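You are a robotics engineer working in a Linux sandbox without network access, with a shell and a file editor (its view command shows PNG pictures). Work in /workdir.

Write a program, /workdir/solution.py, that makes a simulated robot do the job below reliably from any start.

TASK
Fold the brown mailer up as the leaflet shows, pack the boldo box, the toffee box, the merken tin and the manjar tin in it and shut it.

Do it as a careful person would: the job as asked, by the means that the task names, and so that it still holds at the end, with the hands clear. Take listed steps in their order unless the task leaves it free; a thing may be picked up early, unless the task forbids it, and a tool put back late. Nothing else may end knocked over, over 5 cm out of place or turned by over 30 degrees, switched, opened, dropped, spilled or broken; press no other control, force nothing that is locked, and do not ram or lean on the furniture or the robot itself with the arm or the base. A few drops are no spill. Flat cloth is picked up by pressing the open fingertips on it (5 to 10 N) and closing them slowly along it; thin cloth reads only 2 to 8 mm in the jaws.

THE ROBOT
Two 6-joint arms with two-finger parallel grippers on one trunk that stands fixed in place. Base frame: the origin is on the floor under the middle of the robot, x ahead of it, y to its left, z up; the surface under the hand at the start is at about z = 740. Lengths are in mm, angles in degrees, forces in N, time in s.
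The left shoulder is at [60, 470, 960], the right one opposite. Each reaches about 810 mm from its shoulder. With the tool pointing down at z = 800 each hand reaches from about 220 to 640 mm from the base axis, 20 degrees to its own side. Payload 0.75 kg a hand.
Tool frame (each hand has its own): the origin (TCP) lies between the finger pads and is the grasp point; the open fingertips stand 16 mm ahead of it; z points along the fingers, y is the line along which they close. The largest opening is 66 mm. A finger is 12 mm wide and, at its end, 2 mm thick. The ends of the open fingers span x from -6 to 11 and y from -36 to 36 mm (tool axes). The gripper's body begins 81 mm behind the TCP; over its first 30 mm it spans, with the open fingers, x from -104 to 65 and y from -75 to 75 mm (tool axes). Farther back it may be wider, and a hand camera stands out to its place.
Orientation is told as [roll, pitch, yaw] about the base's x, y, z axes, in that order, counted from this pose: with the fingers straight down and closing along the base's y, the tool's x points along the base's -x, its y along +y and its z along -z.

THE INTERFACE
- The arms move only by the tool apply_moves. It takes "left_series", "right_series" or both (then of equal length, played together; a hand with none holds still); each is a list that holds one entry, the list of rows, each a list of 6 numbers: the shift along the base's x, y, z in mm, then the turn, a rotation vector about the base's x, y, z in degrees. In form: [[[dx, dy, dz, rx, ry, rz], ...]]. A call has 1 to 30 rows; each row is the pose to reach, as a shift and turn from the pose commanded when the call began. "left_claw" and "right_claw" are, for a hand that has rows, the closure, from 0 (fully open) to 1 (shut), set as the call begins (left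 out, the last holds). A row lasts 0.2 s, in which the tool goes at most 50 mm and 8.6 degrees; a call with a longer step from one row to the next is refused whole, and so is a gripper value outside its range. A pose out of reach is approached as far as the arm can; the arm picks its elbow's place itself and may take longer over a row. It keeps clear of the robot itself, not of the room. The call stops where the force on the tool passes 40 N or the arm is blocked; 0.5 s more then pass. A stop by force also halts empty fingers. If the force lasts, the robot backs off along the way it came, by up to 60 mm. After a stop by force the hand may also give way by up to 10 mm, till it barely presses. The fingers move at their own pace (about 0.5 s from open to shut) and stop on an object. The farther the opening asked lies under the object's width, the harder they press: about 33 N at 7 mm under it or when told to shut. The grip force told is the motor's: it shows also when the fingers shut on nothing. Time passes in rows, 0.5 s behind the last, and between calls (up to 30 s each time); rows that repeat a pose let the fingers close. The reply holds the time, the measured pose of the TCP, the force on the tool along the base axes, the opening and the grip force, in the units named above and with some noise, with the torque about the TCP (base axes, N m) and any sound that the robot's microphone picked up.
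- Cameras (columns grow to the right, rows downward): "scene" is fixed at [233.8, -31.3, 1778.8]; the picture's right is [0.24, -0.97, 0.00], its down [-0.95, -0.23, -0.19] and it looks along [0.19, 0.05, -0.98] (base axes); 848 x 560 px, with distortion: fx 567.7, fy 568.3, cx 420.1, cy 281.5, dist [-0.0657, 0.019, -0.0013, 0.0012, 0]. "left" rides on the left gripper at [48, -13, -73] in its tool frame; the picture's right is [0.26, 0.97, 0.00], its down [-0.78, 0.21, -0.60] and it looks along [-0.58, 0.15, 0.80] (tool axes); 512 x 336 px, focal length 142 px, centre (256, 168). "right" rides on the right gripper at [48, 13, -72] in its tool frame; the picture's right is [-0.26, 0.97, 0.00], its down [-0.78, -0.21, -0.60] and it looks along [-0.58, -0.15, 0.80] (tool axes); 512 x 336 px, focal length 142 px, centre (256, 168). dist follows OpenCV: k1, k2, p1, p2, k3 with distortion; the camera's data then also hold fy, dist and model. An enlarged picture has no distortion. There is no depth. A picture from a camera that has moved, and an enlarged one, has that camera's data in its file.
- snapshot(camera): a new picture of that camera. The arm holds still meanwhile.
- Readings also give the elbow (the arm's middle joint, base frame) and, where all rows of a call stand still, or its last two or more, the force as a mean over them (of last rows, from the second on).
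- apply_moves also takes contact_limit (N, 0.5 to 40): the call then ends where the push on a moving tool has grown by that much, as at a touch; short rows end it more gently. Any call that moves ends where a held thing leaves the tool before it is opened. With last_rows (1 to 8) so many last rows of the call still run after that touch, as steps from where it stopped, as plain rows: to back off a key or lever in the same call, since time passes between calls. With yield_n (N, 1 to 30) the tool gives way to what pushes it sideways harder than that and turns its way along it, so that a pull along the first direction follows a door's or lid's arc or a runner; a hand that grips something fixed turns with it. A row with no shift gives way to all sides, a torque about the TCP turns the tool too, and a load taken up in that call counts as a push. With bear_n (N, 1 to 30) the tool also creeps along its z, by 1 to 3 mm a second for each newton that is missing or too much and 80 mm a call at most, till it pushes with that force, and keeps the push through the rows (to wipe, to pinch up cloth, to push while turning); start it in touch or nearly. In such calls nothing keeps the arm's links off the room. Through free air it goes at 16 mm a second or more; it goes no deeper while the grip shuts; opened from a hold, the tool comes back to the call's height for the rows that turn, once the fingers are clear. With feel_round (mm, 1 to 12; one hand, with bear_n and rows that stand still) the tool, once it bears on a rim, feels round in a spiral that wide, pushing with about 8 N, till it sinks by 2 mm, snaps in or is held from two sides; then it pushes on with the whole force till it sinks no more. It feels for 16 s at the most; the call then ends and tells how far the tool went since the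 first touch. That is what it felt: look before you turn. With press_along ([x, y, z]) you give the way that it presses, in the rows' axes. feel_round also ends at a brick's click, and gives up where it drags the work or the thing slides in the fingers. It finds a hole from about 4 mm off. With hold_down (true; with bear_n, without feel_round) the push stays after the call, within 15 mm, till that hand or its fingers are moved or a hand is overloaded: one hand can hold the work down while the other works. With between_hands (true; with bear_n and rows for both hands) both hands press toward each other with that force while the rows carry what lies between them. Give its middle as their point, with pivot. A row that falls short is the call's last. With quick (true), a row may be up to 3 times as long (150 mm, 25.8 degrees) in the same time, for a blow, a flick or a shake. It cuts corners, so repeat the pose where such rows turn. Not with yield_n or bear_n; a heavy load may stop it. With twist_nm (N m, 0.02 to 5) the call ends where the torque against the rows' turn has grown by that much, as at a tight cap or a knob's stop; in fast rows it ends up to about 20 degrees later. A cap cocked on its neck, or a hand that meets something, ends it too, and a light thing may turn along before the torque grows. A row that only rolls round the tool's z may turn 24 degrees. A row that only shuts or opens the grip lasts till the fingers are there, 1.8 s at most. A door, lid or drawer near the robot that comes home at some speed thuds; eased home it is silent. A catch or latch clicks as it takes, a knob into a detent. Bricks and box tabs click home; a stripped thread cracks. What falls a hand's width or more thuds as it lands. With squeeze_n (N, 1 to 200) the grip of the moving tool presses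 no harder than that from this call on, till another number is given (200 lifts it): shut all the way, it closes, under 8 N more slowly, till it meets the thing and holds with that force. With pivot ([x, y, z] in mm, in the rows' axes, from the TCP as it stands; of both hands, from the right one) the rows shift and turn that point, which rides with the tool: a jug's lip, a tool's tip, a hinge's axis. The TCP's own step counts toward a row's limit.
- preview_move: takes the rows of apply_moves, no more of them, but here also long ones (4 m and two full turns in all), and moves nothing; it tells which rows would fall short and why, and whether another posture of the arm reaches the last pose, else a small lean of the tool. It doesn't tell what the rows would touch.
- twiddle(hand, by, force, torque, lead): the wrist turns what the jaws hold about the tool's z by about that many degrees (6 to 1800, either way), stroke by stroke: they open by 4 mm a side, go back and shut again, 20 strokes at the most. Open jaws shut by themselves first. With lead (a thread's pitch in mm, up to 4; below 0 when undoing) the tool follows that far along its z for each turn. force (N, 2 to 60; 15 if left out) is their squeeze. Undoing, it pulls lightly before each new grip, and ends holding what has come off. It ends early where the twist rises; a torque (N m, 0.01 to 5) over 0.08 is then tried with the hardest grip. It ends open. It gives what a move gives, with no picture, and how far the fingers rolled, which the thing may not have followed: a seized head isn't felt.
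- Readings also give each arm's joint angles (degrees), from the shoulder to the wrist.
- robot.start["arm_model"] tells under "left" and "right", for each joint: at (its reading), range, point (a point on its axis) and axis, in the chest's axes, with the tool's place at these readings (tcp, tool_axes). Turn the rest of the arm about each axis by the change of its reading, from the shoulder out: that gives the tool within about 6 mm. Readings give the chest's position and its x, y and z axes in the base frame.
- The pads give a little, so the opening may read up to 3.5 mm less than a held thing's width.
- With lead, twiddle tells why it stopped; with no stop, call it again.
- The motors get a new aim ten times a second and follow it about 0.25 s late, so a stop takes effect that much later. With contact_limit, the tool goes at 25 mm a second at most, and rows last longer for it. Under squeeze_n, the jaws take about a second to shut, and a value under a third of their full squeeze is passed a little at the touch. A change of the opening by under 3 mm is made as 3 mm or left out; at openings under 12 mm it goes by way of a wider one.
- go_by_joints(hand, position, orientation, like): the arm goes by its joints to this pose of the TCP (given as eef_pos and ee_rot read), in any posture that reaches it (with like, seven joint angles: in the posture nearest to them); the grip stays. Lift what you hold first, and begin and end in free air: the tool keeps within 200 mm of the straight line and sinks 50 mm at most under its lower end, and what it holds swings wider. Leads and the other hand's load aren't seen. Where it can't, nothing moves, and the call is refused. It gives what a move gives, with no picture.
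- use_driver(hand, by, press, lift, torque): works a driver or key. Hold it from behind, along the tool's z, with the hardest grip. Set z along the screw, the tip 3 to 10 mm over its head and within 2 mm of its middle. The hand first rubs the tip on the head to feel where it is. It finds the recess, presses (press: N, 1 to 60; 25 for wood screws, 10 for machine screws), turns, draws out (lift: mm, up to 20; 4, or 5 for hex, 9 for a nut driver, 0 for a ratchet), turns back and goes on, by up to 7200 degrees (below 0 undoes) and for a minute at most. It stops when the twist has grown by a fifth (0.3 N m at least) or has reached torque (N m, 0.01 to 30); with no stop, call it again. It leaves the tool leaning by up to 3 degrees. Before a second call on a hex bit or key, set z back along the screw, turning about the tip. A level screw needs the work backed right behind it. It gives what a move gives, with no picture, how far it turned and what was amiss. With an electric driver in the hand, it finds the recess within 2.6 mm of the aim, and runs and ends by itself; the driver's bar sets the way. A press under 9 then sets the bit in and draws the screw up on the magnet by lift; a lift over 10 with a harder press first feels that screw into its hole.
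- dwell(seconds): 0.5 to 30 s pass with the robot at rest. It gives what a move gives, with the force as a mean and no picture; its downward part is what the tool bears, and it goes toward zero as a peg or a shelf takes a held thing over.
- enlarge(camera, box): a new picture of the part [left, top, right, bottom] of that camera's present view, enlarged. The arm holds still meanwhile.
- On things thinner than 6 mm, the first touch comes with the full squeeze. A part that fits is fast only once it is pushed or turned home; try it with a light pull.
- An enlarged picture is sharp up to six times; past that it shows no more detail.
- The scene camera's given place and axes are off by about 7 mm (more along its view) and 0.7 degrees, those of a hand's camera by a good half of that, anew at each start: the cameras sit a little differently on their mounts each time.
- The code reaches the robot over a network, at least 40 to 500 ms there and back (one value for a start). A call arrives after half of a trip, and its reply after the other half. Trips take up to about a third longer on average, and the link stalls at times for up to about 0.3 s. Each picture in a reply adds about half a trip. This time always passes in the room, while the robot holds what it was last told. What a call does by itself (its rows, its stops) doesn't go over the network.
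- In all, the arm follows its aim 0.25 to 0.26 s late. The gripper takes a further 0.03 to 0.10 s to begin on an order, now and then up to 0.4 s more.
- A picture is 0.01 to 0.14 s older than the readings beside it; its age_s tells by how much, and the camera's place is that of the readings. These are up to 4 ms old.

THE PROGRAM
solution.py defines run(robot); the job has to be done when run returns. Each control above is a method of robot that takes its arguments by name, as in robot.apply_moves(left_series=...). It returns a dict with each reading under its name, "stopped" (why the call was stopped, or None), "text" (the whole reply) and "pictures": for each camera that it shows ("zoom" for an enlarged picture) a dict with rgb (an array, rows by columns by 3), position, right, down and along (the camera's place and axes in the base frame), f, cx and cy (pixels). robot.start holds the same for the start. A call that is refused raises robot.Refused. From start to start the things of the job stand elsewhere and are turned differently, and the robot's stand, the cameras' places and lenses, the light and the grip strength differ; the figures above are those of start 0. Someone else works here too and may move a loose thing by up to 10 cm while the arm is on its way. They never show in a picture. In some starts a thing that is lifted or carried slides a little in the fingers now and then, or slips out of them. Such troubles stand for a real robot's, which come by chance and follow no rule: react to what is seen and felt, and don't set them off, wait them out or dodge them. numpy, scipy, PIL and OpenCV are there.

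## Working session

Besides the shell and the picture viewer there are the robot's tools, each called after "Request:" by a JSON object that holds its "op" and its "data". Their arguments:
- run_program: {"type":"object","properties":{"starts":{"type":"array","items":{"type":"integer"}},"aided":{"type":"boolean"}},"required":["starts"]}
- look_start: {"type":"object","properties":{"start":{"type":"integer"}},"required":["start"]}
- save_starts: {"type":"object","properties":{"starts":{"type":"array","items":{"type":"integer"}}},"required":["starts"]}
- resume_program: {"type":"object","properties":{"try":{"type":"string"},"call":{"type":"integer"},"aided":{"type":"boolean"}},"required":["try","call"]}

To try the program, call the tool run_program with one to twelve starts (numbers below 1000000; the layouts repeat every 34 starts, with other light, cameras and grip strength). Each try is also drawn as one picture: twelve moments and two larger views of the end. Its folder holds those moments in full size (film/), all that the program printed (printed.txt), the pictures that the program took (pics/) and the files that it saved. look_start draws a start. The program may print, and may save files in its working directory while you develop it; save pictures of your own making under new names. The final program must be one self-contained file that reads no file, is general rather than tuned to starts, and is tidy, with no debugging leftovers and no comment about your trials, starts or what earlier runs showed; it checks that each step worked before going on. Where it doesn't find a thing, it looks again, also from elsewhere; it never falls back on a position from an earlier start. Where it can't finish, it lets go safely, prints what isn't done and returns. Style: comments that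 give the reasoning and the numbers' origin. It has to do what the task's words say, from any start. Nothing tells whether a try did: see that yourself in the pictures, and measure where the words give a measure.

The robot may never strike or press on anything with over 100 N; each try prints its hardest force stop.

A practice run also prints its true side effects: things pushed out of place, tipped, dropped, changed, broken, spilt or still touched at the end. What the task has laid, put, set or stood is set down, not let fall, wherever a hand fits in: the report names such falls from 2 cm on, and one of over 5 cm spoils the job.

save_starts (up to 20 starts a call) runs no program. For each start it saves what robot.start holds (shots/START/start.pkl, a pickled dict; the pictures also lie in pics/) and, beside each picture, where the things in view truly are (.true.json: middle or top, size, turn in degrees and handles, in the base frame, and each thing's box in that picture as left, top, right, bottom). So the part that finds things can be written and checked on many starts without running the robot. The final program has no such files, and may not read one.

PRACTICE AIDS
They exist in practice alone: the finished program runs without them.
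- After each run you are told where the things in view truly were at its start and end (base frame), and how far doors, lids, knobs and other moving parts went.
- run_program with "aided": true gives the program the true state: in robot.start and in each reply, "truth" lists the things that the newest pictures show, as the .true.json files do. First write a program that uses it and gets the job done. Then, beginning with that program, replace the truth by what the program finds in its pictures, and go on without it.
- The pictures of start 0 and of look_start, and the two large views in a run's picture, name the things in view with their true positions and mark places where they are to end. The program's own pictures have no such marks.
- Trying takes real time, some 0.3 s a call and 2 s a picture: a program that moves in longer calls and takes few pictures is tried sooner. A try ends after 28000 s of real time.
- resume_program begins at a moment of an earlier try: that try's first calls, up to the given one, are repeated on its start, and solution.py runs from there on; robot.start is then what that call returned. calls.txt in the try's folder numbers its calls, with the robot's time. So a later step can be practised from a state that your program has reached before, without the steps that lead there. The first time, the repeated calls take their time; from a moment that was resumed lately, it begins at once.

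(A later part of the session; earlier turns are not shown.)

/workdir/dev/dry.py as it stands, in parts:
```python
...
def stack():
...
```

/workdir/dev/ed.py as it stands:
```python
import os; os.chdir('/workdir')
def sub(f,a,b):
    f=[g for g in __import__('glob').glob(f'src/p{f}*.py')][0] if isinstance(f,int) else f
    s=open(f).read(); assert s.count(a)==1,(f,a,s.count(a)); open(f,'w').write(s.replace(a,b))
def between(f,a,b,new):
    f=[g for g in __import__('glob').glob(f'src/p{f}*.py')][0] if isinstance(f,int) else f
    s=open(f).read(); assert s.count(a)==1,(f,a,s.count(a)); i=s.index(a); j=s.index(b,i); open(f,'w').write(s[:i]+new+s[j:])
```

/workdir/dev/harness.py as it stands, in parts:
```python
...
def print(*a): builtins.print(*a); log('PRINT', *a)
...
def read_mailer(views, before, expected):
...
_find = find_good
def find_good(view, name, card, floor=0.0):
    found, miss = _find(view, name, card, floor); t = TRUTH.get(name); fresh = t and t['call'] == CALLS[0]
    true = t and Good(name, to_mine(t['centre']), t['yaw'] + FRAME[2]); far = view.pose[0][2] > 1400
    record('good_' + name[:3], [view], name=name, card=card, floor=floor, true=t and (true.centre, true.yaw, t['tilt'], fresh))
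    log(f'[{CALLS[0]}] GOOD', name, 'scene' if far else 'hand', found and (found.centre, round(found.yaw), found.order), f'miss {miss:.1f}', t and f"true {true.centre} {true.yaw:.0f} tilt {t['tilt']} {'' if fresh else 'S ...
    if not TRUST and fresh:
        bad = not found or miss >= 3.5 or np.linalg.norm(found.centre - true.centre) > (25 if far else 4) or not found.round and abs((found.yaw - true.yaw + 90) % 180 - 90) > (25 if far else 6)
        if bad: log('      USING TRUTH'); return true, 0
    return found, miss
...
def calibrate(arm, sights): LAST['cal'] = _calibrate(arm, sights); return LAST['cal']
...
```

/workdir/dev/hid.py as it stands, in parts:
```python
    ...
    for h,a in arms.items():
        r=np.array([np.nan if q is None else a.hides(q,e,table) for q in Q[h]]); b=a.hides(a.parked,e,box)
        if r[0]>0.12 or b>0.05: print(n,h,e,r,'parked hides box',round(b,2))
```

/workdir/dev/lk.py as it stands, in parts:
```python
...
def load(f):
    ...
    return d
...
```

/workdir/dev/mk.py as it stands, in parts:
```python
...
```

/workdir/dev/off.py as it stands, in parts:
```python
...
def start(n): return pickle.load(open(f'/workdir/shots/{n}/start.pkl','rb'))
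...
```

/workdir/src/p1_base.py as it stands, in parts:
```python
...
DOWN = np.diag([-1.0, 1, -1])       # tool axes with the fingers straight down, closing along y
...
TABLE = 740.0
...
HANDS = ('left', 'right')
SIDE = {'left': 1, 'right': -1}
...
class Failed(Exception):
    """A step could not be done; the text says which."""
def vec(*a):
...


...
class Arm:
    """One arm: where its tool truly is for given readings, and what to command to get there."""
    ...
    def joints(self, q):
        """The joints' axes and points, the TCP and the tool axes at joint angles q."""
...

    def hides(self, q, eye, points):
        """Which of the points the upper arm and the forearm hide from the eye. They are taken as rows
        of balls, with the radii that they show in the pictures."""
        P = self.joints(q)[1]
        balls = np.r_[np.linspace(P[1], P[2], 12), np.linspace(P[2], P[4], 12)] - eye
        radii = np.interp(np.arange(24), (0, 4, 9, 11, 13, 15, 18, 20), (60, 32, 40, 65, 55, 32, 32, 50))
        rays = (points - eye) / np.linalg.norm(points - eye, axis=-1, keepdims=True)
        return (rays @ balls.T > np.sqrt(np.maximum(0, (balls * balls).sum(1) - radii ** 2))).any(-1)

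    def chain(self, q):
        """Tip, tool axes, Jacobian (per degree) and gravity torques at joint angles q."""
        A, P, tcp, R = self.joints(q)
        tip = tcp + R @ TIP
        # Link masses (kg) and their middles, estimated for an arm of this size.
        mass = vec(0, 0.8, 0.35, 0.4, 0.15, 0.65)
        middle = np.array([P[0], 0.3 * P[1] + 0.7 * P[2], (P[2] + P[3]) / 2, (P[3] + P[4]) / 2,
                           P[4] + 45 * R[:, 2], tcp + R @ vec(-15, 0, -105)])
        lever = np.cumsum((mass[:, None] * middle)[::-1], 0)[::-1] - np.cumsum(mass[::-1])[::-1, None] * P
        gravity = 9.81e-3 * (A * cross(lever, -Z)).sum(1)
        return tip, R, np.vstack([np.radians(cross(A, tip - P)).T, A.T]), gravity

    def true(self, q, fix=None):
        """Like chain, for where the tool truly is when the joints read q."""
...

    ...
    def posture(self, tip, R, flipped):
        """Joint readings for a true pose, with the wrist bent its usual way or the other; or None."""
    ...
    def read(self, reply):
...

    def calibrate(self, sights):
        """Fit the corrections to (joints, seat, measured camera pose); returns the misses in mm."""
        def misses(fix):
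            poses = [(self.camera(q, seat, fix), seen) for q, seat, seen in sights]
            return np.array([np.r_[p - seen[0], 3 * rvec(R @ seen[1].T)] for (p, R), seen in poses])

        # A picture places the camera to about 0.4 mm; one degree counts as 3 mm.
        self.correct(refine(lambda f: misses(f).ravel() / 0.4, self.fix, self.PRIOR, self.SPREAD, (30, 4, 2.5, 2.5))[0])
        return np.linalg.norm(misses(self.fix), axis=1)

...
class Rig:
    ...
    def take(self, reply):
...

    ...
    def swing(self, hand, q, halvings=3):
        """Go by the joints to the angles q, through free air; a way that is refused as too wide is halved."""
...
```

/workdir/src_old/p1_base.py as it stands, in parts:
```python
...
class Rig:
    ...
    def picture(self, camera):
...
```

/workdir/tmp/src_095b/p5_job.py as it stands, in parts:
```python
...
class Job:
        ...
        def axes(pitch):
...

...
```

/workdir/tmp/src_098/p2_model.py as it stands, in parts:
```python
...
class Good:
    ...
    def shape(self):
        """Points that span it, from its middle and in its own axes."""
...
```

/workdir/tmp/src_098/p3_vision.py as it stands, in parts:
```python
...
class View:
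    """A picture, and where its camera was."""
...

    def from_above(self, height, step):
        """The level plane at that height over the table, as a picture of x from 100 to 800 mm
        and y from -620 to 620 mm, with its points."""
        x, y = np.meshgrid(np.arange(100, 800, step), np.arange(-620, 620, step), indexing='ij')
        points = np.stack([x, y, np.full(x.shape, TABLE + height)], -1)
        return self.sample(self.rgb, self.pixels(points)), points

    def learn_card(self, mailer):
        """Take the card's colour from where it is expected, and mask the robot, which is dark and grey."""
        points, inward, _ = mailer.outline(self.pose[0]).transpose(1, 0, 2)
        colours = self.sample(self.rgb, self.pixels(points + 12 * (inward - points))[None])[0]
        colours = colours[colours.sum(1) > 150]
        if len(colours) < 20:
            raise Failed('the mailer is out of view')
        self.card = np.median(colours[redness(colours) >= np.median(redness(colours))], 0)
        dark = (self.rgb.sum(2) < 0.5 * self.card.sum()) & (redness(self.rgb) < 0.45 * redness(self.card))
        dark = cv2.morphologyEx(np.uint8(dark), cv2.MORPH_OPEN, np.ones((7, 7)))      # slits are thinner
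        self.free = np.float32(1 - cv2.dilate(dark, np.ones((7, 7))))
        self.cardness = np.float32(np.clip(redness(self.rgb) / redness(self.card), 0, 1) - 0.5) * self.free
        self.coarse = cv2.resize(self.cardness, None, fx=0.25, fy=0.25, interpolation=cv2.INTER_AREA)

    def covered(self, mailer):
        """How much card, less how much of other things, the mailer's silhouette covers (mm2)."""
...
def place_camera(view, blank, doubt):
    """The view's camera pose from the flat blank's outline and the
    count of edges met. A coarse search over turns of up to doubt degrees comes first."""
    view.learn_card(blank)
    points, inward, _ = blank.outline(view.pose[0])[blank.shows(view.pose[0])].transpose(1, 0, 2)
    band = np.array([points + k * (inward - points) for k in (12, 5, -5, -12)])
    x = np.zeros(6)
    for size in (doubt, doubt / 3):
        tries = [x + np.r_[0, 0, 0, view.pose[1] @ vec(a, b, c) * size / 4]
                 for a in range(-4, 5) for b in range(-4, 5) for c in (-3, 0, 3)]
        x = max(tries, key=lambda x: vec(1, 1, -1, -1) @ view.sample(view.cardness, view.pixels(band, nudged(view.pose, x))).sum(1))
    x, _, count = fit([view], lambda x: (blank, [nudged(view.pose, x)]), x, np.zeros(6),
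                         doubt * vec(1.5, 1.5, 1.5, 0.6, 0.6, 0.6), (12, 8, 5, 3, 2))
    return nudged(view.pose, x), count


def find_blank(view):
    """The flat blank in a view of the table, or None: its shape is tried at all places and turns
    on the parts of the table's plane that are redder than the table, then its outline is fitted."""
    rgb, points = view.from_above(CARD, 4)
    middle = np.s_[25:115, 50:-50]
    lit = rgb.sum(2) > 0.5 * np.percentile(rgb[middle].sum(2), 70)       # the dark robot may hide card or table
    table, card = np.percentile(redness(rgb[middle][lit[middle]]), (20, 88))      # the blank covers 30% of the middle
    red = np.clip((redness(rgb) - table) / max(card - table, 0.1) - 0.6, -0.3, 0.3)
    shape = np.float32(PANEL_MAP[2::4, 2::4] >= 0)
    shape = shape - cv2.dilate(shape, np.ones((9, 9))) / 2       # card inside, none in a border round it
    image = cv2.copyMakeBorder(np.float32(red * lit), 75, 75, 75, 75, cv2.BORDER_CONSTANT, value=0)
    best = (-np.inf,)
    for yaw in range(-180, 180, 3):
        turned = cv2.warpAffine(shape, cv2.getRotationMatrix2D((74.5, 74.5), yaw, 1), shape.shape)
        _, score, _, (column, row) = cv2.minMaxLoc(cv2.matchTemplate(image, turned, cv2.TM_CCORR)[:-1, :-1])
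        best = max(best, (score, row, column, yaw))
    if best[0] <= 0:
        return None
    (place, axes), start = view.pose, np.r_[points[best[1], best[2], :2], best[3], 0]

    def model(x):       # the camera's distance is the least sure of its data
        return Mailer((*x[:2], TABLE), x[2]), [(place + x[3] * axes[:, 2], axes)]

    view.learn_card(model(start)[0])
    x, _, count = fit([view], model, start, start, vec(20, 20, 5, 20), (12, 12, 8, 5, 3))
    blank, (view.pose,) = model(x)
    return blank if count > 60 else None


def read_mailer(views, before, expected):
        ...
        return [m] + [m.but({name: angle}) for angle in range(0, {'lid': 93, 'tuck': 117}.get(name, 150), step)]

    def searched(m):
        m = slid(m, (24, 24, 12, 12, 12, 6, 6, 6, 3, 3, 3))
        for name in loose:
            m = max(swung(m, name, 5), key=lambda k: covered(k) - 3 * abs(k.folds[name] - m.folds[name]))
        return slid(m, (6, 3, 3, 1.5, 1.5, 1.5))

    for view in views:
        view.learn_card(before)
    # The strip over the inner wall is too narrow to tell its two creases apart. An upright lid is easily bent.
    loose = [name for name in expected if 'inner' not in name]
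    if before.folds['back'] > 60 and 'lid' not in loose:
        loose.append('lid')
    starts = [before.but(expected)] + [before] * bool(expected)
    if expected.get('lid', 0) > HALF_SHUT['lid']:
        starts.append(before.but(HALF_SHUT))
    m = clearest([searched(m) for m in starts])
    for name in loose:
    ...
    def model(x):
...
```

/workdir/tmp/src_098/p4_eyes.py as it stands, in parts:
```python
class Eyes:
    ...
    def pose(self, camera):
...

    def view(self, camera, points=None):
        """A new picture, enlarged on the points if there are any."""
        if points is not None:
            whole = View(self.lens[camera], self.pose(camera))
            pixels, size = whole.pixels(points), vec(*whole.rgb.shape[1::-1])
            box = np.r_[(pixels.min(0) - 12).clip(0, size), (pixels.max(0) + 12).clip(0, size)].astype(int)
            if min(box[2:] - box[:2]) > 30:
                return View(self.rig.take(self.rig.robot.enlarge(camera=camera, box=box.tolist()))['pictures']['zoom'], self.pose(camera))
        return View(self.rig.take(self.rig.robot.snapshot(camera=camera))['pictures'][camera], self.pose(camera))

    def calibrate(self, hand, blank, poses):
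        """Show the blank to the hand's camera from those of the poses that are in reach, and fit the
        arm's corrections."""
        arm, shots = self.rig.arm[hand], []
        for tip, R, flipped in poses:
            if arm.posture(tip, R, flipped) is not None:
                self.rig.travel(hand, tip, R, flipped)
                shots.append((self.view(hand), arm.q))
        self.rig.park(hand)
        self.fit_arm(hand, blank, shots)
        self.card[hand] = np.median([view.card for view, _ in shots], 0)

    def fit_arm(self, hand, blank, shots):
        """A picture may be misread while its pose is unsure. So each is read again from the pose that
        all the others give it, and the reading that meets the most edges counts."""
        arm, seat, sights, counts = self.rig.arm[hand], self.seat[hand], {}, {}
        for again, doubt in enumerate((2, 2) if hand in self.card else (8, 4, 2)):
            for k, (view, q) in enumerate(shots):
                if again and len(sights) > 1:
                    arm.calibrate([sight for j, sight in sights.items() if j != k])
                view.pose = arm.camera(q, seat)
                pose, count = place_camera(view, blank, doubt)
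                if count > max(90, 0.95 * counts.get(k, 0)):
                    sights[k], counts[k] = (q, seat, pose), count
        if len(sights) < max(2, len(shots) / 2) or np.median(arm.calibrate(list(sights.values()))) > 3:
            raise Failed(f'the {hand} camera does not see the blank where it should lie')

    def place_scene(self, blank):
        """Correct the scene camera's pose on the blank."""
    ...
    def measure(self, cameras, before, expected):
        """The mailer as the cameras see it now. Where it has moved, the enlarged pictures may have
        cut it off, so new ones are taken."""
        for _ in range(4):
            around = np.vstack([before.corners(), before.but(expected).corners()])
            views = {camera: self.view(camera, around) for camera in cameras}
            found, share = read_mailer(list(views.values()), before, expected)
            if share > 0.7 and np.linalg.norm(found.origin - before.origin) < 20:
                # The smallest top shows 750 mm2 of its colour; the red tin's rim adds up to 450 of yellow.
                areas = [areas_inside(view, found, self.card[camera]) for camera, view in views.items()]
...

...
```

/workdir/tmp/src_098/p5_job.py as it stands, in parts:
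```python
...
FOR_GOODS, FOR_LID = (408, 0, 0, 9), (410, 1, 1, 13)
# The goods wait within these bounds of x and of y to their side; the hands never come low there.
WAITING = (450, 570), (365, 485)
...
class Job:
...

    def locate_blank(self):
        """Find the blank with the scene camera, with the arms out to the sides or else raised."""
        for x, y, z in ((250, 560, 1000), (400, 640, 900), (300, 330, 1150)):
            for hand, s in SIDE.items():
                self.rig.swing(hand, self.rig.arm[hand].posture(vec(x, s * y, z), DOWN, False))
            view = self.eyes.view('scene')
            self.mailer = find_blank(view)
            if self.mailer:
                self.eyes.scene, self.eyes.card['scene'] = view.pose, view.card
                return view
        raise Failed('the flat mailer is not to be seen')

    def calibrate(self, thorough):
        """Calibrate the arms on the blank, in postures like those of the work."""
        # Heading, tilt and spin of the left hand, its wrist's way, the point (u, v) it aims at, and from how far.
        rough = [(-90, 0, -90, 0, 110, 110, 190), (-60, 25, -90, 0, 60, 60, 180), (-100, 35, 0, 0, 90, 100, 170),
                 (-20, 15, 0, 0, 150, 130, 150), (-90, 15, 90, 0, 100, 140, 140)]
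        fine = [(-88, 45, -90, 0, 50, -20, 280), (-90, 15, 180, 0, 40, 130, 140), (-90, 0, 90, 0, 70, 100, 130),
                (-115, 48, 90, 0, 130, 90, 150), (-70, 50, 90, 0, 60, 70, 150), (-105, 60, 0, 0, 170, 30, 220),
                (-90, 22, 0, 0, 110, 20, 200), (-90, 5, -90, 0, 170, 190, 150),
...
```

View /workdir/tmp/cams.png

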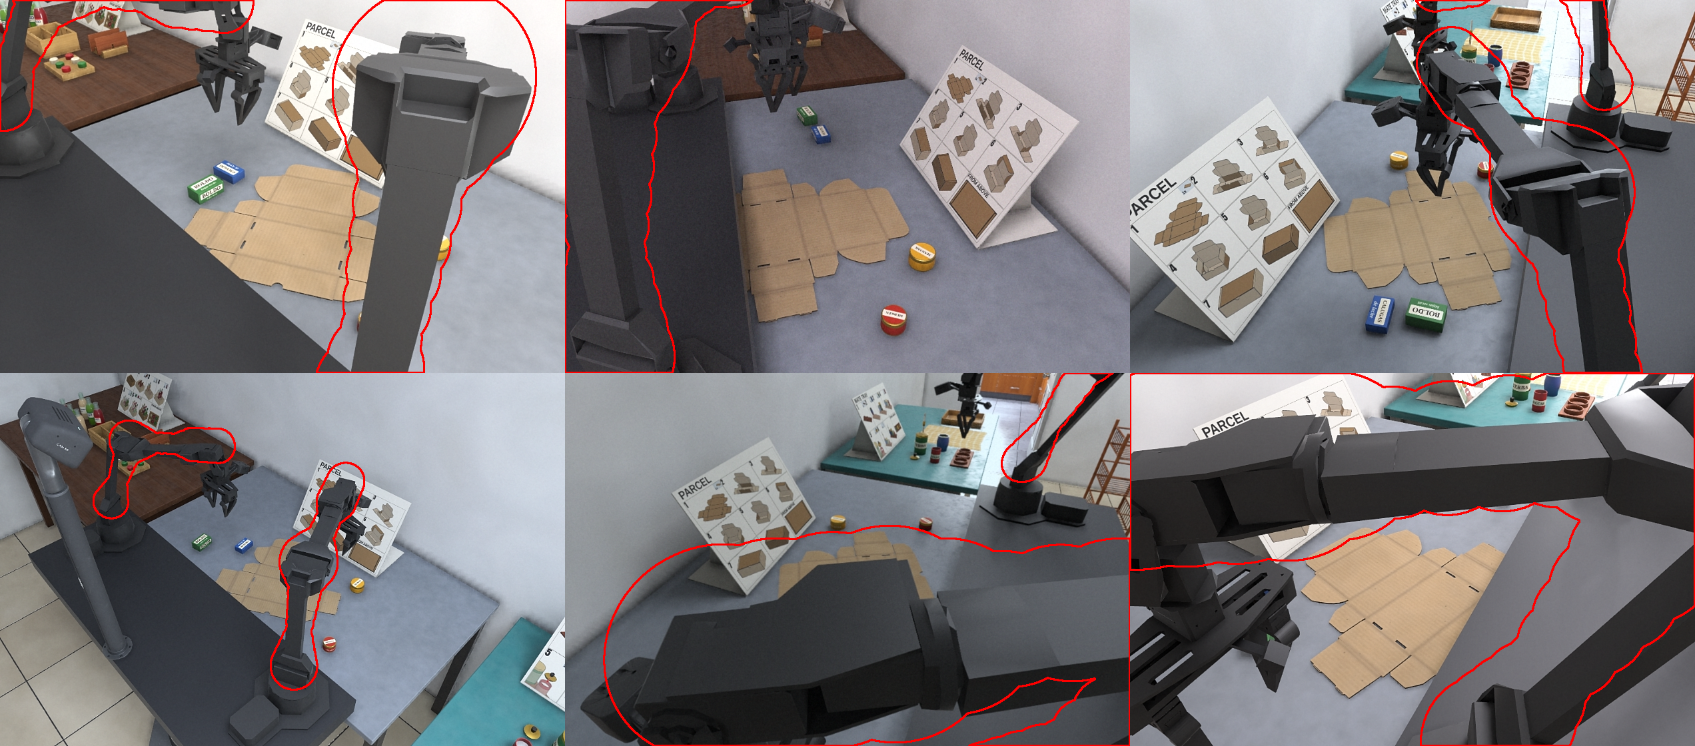

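```bash
cd /workdir/dev && python3 - <<'E'
exec(open('/workdir/dev/ed.py').read())
between(1,'    def hides(self','    def chain(self','''    def hides(self, q, eye, points):
        """Which of the points the arm, down to the gripper's body, hides from the eye. It is taken as
        a row of balls, with the radii that it shows in pictures."""
        _, P, tcp, R = self.joints(q)
        ends = np.array([P[1], P[2], P[4], tcp - 90 * R[:, 2]]) - eye
        balls = np.linspace(ends[:-1], ends[1:], 12, axis=1).reshape(-1, 3)
        radii = np.interp(np.arange(36), (0, 4, 9, 11, 13, 15, 18, 20), (60, 32, 40, 65, 55, 32, 32, 50))
        rays = (points - eye) / np.linalg.norm(points - eye, axis=-1, keepdims=True)
        return (rays @ balls.T > np.sqrt(np.maximum(0, (balls * balls).sum(1) - radii ** 2))).any(-1)

''')
sub(3,'''    def from_above(self''','''    def black_out(self, arm):
        """Blacken what an arm hides; lit from the side, it may be as bright as the table."""
        (place, axes), size = self.pose, self.rgb.shape[1::-1]
        pixels = np.stack(np.meshgrid(*(np.arange(2, n, 4) for n in size)), -1)
        rays = np.dstack([(pixels - self.centre) / self.focal, np.ones(pixels.shape[:2])]) @ axes.T
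        self.rgb[cv2.resize(np.uint8(arm.hides(arm.q, place, place + rays)), size) > 0] = 0

    def from_above(self''')
sub(3,'''        """Take the card's colour from where it is expected, and mask the robot, which is dark and grey."""''',
'''        """Take the card's colour from where it is expected, and mask the robot, which is dark and grey.
        Returns whether enough of the mailer is in view for that."""''')
sub(3,'''        if len(colours) < 20:
            raise Failed('the mailer is out of view')
''','''        if len(colours) < 60:
            return False
''')
sub(3,'''fy=0.25, interpolation=cv2.INTER_AREA)
''','''fy=0.25, interpolation=cv2.INTER_AREA)
        return True
''')
sub(3,'''    """The view's camera pose from the flat blank's outline and the
    count of edges met. A coarse search over turns of up to doubt degrees comes first."""
    view.learn_card(blank)
''','''    """The view's camera pose from the flat blank's outline, and the count of edges met. A coarse
    search over turns of up to doubt degrees comes first."""
    if not view.learn_card(blank):
        return view.pose, 0
''')
sub(3,'''                         doubt * vec(1.5''','''                      doubt * vec(1.5''')
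sub(3,'''    table, card = np.percentile(''','''    if lit[middle].mean() < 0.1:
        return None
    table, card = np.percentile(''')
sub(3,'''    if best[0] <= 0:
        return None
    (place''','''    (place''')
sub(3,'''    view.learn_card(model(start)[0])
''','''    if best[0] <= 0 or not view.learn_card(model(start)[0]):
        return None
''')
sub(3,'''    for view in views:
        view.learn_card(before)
''','')
between(4,'    def view(self','    def calibrate(self','''    def picture(self, camera, points):
        if points is not None:
            whole = View(self.lens[camera], self.pose(camera))
            pixels, size = whole.pixels(points), vec(*whole.rgb.shape[1::-1])
            box = np.r_[(pixels.min(0) - 12).clip(0, size), (pixels.max(0) + 12).clip(0, size)].astype(int)
            if min(box[2:] - box[:2]) > 30:
                return self.rig.take(self.rig.robot.enlarge(camera=camera, box=box.tolist()))['pictures']['zoom']
        return self.rig.take(self.rig.robot.snapshot(camera=camera))['pictures'][camera]

    def view(self, camera, points=None):
        """A new picture, enlarged on the points if there are any."""
        view = View(self.picture(camera, points), self.pose(camera))
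        for arm in self.rig.arm.values() if camera == 'scene' else ():
            view.black_out(arm)
        return view

''')
sub(4,'''        self.card[hand] = np.median([view.card for view, _ in shots], 0)
''','')
sub(4,'''does not see the blank where it should lie')
''','''does not see the blank where it should lie')
        self.card[hand] = np.median([shots[k][0].card for k in sights], 0)
''')
sub(4,'''            found, share = read_mailer(list(views.values()), before, expected)
''','''            views = {camera: view for camera, view in views.items() if view.learn_card(before)}
            if not views:
                continue
            found, share = read_mailer(list(views.values()), before, expected)
''')
E
sed -i 's/def find_good(view, name, card, floor=0.0):/def find_good(view, name, card, floor=0.0):/; s/_find(view, name, card, floor)/_find(view, name, card)/' harness.py
cat > hb.py <<'E'
exec(open('/workdir/dev/off.py').read()); import json
for n in list(range(200,222)):
    st=start(n); out=[]
    T={t['name']:t for c in ('scene','left','right') for t in (lambda j: j if isinstance(j,list) else j.get('things',[]))(json.load(open(f'/workdir/shots/{n}/pics/000_{c}.true.json')))}
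    t=T['brown mailer']
    for c in ('scene','left','right'):
        v=View(st['pictures'][c])
        if c=='scene':
            for h in HANDS: v.black_out(Arm(h,st))
        m=find_blank(v)
        out.append(None if m is None else np.round(np.r_[m.origin[:2]-t['centre'][:2],(m.yaw-t['yaw']-90+180)%360-180]))
    print(n,*out)
E
timeout 400 python3 hb.py; cat rd.py | head -30
```

```text
200 [ 18. -25.   1.] [23. 23.  4.] [-11.   2.  -0.]
201 [16.  1. -0.] [-2.  3.  1.] [10. -3. -1.]
202 [-2.  8.  0.] [10.  2.  3.] [ 1. -5.  1.]
203 [-15. -11.   1.] [-12.  -9.   2.] [27. -2.  3.]
204 [ 3. -9. -1.] [9. 0. 0.] [16.  3. -2.]
205 [ 8.  2. -0.] [-3.  6. -3.] [ 15. -10.   0.]
206 [-25.   7.  -0.] [ 5.  6. -4.] [-7. -8.  3.]
207 [-17.  10.  -0.] [13. -2.  2.] [  6. -19.   2.]
208 [ 9. -4. -0.] None [  0. -14.   1.]
209 [ 4. 17. -0.] [ 6. -8.  5.] [-13. -12.  -1.]
210 [ 4. -3. -1.] [-16.  30.  -2.] [18.  7. -4.]
211 [12.  1. -0.] None [  9. -25.   4.]
212 [-9. -4. -1.] [-18.  13.  -3.] [10.  2. -2.]
213 [ 5. -1. -0.] [ 4. -0. -0.] [7. 8. 1.]
214 [ -9. -10.  -0.] [ 6. -3. -1.] [ -4. -13.   3.]
215 [ 12. -14.   0.] [-11.   7.  -4.] [ -4. -13.   1.]
216 [-4. -4.  0.] [ 8. 26. -1.] [-19.  -5.  -0.]
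217 [-3.  6. -0.] [-2. 10. -4.] [ -4. -12.  -2.]
218 [21. -9. -1.] [-4. 23. -2.] [ -0. -21.   0.]
219 [ -5. -11.   0.] [-15.  18.  -2.] [-14. -15.   1.]
220 [-6.  0.  1.] [  4. -19.   4.] [19. -3. -3.]
221 [-6.  3. -0.] [ 10. -22.   4.] [ -8. -10.   1.]
"""rd.py RUNGLOB [calls...]: read_mailer on recorded looks"""
exec(open('/workdir/dev/lk.py').read().split("if __name__")[0])
from multiprocessing import Pool
def short(k):
    for a, b in {'left': 'L', 'right': 'R', 'front': 'f', 'back': 'b', 'outer': 'out', 'inner': 'in', ' ': ''}.items(): k = k.replace(a, b)
    return k
def one(a):
    f,prev=a; d=load(f); t=time.time(); true=d['true']
    if 'before' in d: before,exp=Mailer(*d['before']),d['expected']
    else:
        exp={k:d['guess'].folds[k] for k in d['loose']}; before=d['guess'].but({k:load(prev)['true'].folds[k] for k in exp} if prev else {})
    views=[v for v in d['views'] if v.pose[0][2]>880]
    m,share=read_mailer(views,before,exp)
    if true is None: return f'{f[14:-4]} share {share:.2f} {m.origin[:2]} {m.yaw:.1f} '+' '.join(f'{short(k)}={v:.0f}' for k,v in m.folds.items() if abs(v)>2),None
    def F(m): return {k:v+m.folds[k.replace('top','inner')] if 'top' in k else v for k,v in m.folds.items() if 'inner' not in k}
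    off={k:v-F(true)[k] for k,v in F(m).items()}
    if len(sys.argv)>2: cv2.imwrite(f'/workdir/tmp/rd_{f[-8:-4]}.png',np.hstack([draw(v,[(true,(255,0,0)),(m,(0,255,0))]) for v in views]+[np.zeros((420,640,3),'u1')]*(3-len(views)))[...,::-1])
    return f"{f[14:-4].replace('/look','')} {time.time()-t:.1f}s share {share:.2f} {(m.origin-true.origin)[:2]} {m.yaw-true.yaw:.1f} "+' '.join(f"{short(k)}{v:+.0f}({F(true)[k]:.0f}{'' if k in d['fresh'] else '?'})" for k,v in off.items() if abs(v)>float(os.environ.get('TOL',2.5))),np.r_[(m.origin-true.origin)[:2],m.yaw-true.yaw]
import os
if __name__=='__main__':
    jobs=[]
    for r in sorted(glob.glob(f'/workdir/runs/{sys.argv[1]}*')):
        fs=sorted(glob.glob(r+'/look_*.pkl')); jobs+=[(f,p) for f,p in zip(fs,[None]+fs) if len(sys.argv)<3 or str(int(f[-8:-4])) in sys.argv[2:]]
    cv2.setNumThreads(1); E=[]
    with Pool(2) as P:
        for line,e in P.imap(one,jobs):
            E+=[e]*(e is not None)
            if not os.environ.get('Q') or e is None or '(' in line or np.abs(e).max()>2: print(line,flush=True)
    if E: print('rms',np.sqrt(np.mean(np.square(E),0)),'mean',np.mean(E,0),len(E))
    if len(sys.argv)>2: cv2.imwrite('/workdir/tmp/v.png',np.vstack([cv2.imread(f'/workdir/tmp/rd_{f[-8:-4]}.png') for f,_ in jobs]))
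```

```bash
cd /workdir/dev && sed -i 's/a.hides(q,e,table)/a.hides(q,e,table).mean()/; s/a.hides(a.parked,e,box)/a.hides(a.parked,e,box).mean()/; s/r\[0\]>0.12/r[0]>0.045/; s/^C=.*/C=[(250,560,1000),(400,640,900),(300,330,1150),(350,160,1020),(300,200,1150),(420,470,1150),(500,520,1000),(480,250,1100),(260,150,1000)]/' hid.py && timeout 200 python3 hid.py
```

```text
[array([ -17.,  434., 1254.]), array([ 160.,  520., 1245.]), array([  58.,  471., 1266.]), array([ 147.,  378., 1239.]), array([ 117.,  407., 1254.]), array([ 144.,  470., 1254.]), array([ 205.,  486., 1229.]), array([ 243.,  375., 1186.]), array([ 104.,  401., 1255.])]
[array([ -17., -434., 1254.]), array([ 160., -520., 1245.]), array([  58., -471., 1266.]), array([ 147., -378., 1239.]), array([ 117., -407., 1254.]), array([ 144., -470., 1254.]), array([ 205., -486., 1229.]), array([ 243., -375., 1186.]), array([ 104., -401., 1255.])]
10 left [ 220.8  638.2 1435.4] [0.19 0.11 0.06 0.07 0.   0.5  0.52 0.5  0.06] parked hides box 0.98
31 right [ 217.9 -755.9 1344.9] [0.83 0.69 0.   0.   0.   0.   0.27 0.14 0.  ] parked hides box 0.65
39 left [  25.   687.7 1343.9] [0.45 0.56 0.22 0.35 0.32 0.53 0.42 0.39 0.27] parked hides box 0.25
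112 right [-126.5 -568.6 1377.9] [0.9  0.08 0.36 0.26 0.27 0.16 0.1  0.17 0.31] parked hides box 0.01
121 left [ 153.8  640.3 1361.6] [0.87 1.   0.   0.09 0.01 0.43 0.84 0.54 0.01] parked hides box 0.56
205 right [ -30.6 -863.3 2215.6] [0.06 0.07 0.26 0.28 0.3  0.21 0.18 0.21 0.2 ] parked hides box 0.17
257 right [-424.7 -935.4 1980.7] [0.34 0.21 0.27 0.24 0.27 0.21 0.19 0.19 0.33] parked hides box 0.36
```

```bash
cd /workdir/dev && python3 - <<'E'
exec(open('/workdir/dev/ed.py').read())
between(5,'    def locate_blank(self','    def calibrate(self','''    def locate_blank(self):
        """Find the blank with the scene camera, the arms being where they hide the least of the table,
        or else with a hand's camera from above. Returns the view that showed it."""
        table = np.array([(x, y, TABLE) for x in range(200, 601, 50) for y in range(-350, 351, 50)])
        for camera, rank in (('scene', 0), ('scene', 1), ('scene', 2), ('left', 0), ('right', 0)):
            for hand, arm in self.rig.arm.items():
                postures = [arm.posture(vec(x, SIDE[hand] * y, z), DOWN, False) for x, y, z in (ASIDE if camera == 'scene' else ABOVE)]
                postures.sort(key=lambda q: round(arm.hides(q, self.eyes.scene[0], table).mean(), 1))
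                self.rig.swing(hand, postures[rank])
            view = self.eyes.view(camera)
            self.mailer = find_blank(view)
            if self.mailer:
                self.eyes.card['scene'] = view.card
                if camera == 'scene':
                    self.eyes.scene = view.pose
                return view
        raise Failed('the flat mailer is not to be seen')

''')
sub(5,'''# The goods wait within''','''# Places of the left hand (the right one's are mirrored) that clear the scene camera's view, and from
# which its own camera overlooks the table.
ASIDE, ABOVE = [(250, 560, 1000), (400, 640, 900), (300, 330, 1150), (300, 200, 1150)], [(350, 160, 1020)]
# The goods wait within''')
E
grep -n "learn_card\|read_mailer\|Eyes\.\|find_blank" dry.py lk.py harness.py | head -20; python3 mk.py TRUST=True LIMIT=4000 >/dev/null; timeout 500 python3 dry.py 112 | head -8
```

```text
dry.py:79:t=T['brown mailer']; G['find_blank']=lambda v: (setattr(v,'card',np.ones(3)),Mailer((*t['centre'][:2],740),t['yaw']+90))[1]
dry.py:80:G['place_camera']=lambda v,b,d: (setattr(v,'card',np.ones(3)),(v.pose,200))[1]; G['read_mailer']=lambda v,b,e: (b.but(e),1)
harness.py:82:_read = globals().get('read_mailer')
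harness.py:83:def read_mailer(views, before, expected):
harness.py:110:_fit_arm = Eyes.fit_arm
harness.py:114:Eyes.fit_arm = fit_arm
The mailer is folded, packed and shut.
112 {'swing': 297, 'snapshot': 41, 'enlarge': 90, 'move': 332, 'dwell': 17} rows 2079
   put_aside/pick:1158 l {'boldo box': 5}
   raise_wall/tilt_wall:1381 l {'base': -3, 'base x': -6, 'base z': -3, 'rail/table': 4}
   end_wall/raise_wall:1413 l {'base': -3, 'base x': -6, 'base z': -3, 'rail/table': -2}
   end_wall/raise_wall:1405 l {'base': 0, 'base x': 0, 'base z': 0}
   end_wall/raise_wall:1406 l {'base': 2, 'base x': 2, 'base z': -29}
   end_wall/raise_wall:1415 l {'rail/table': 5}
```

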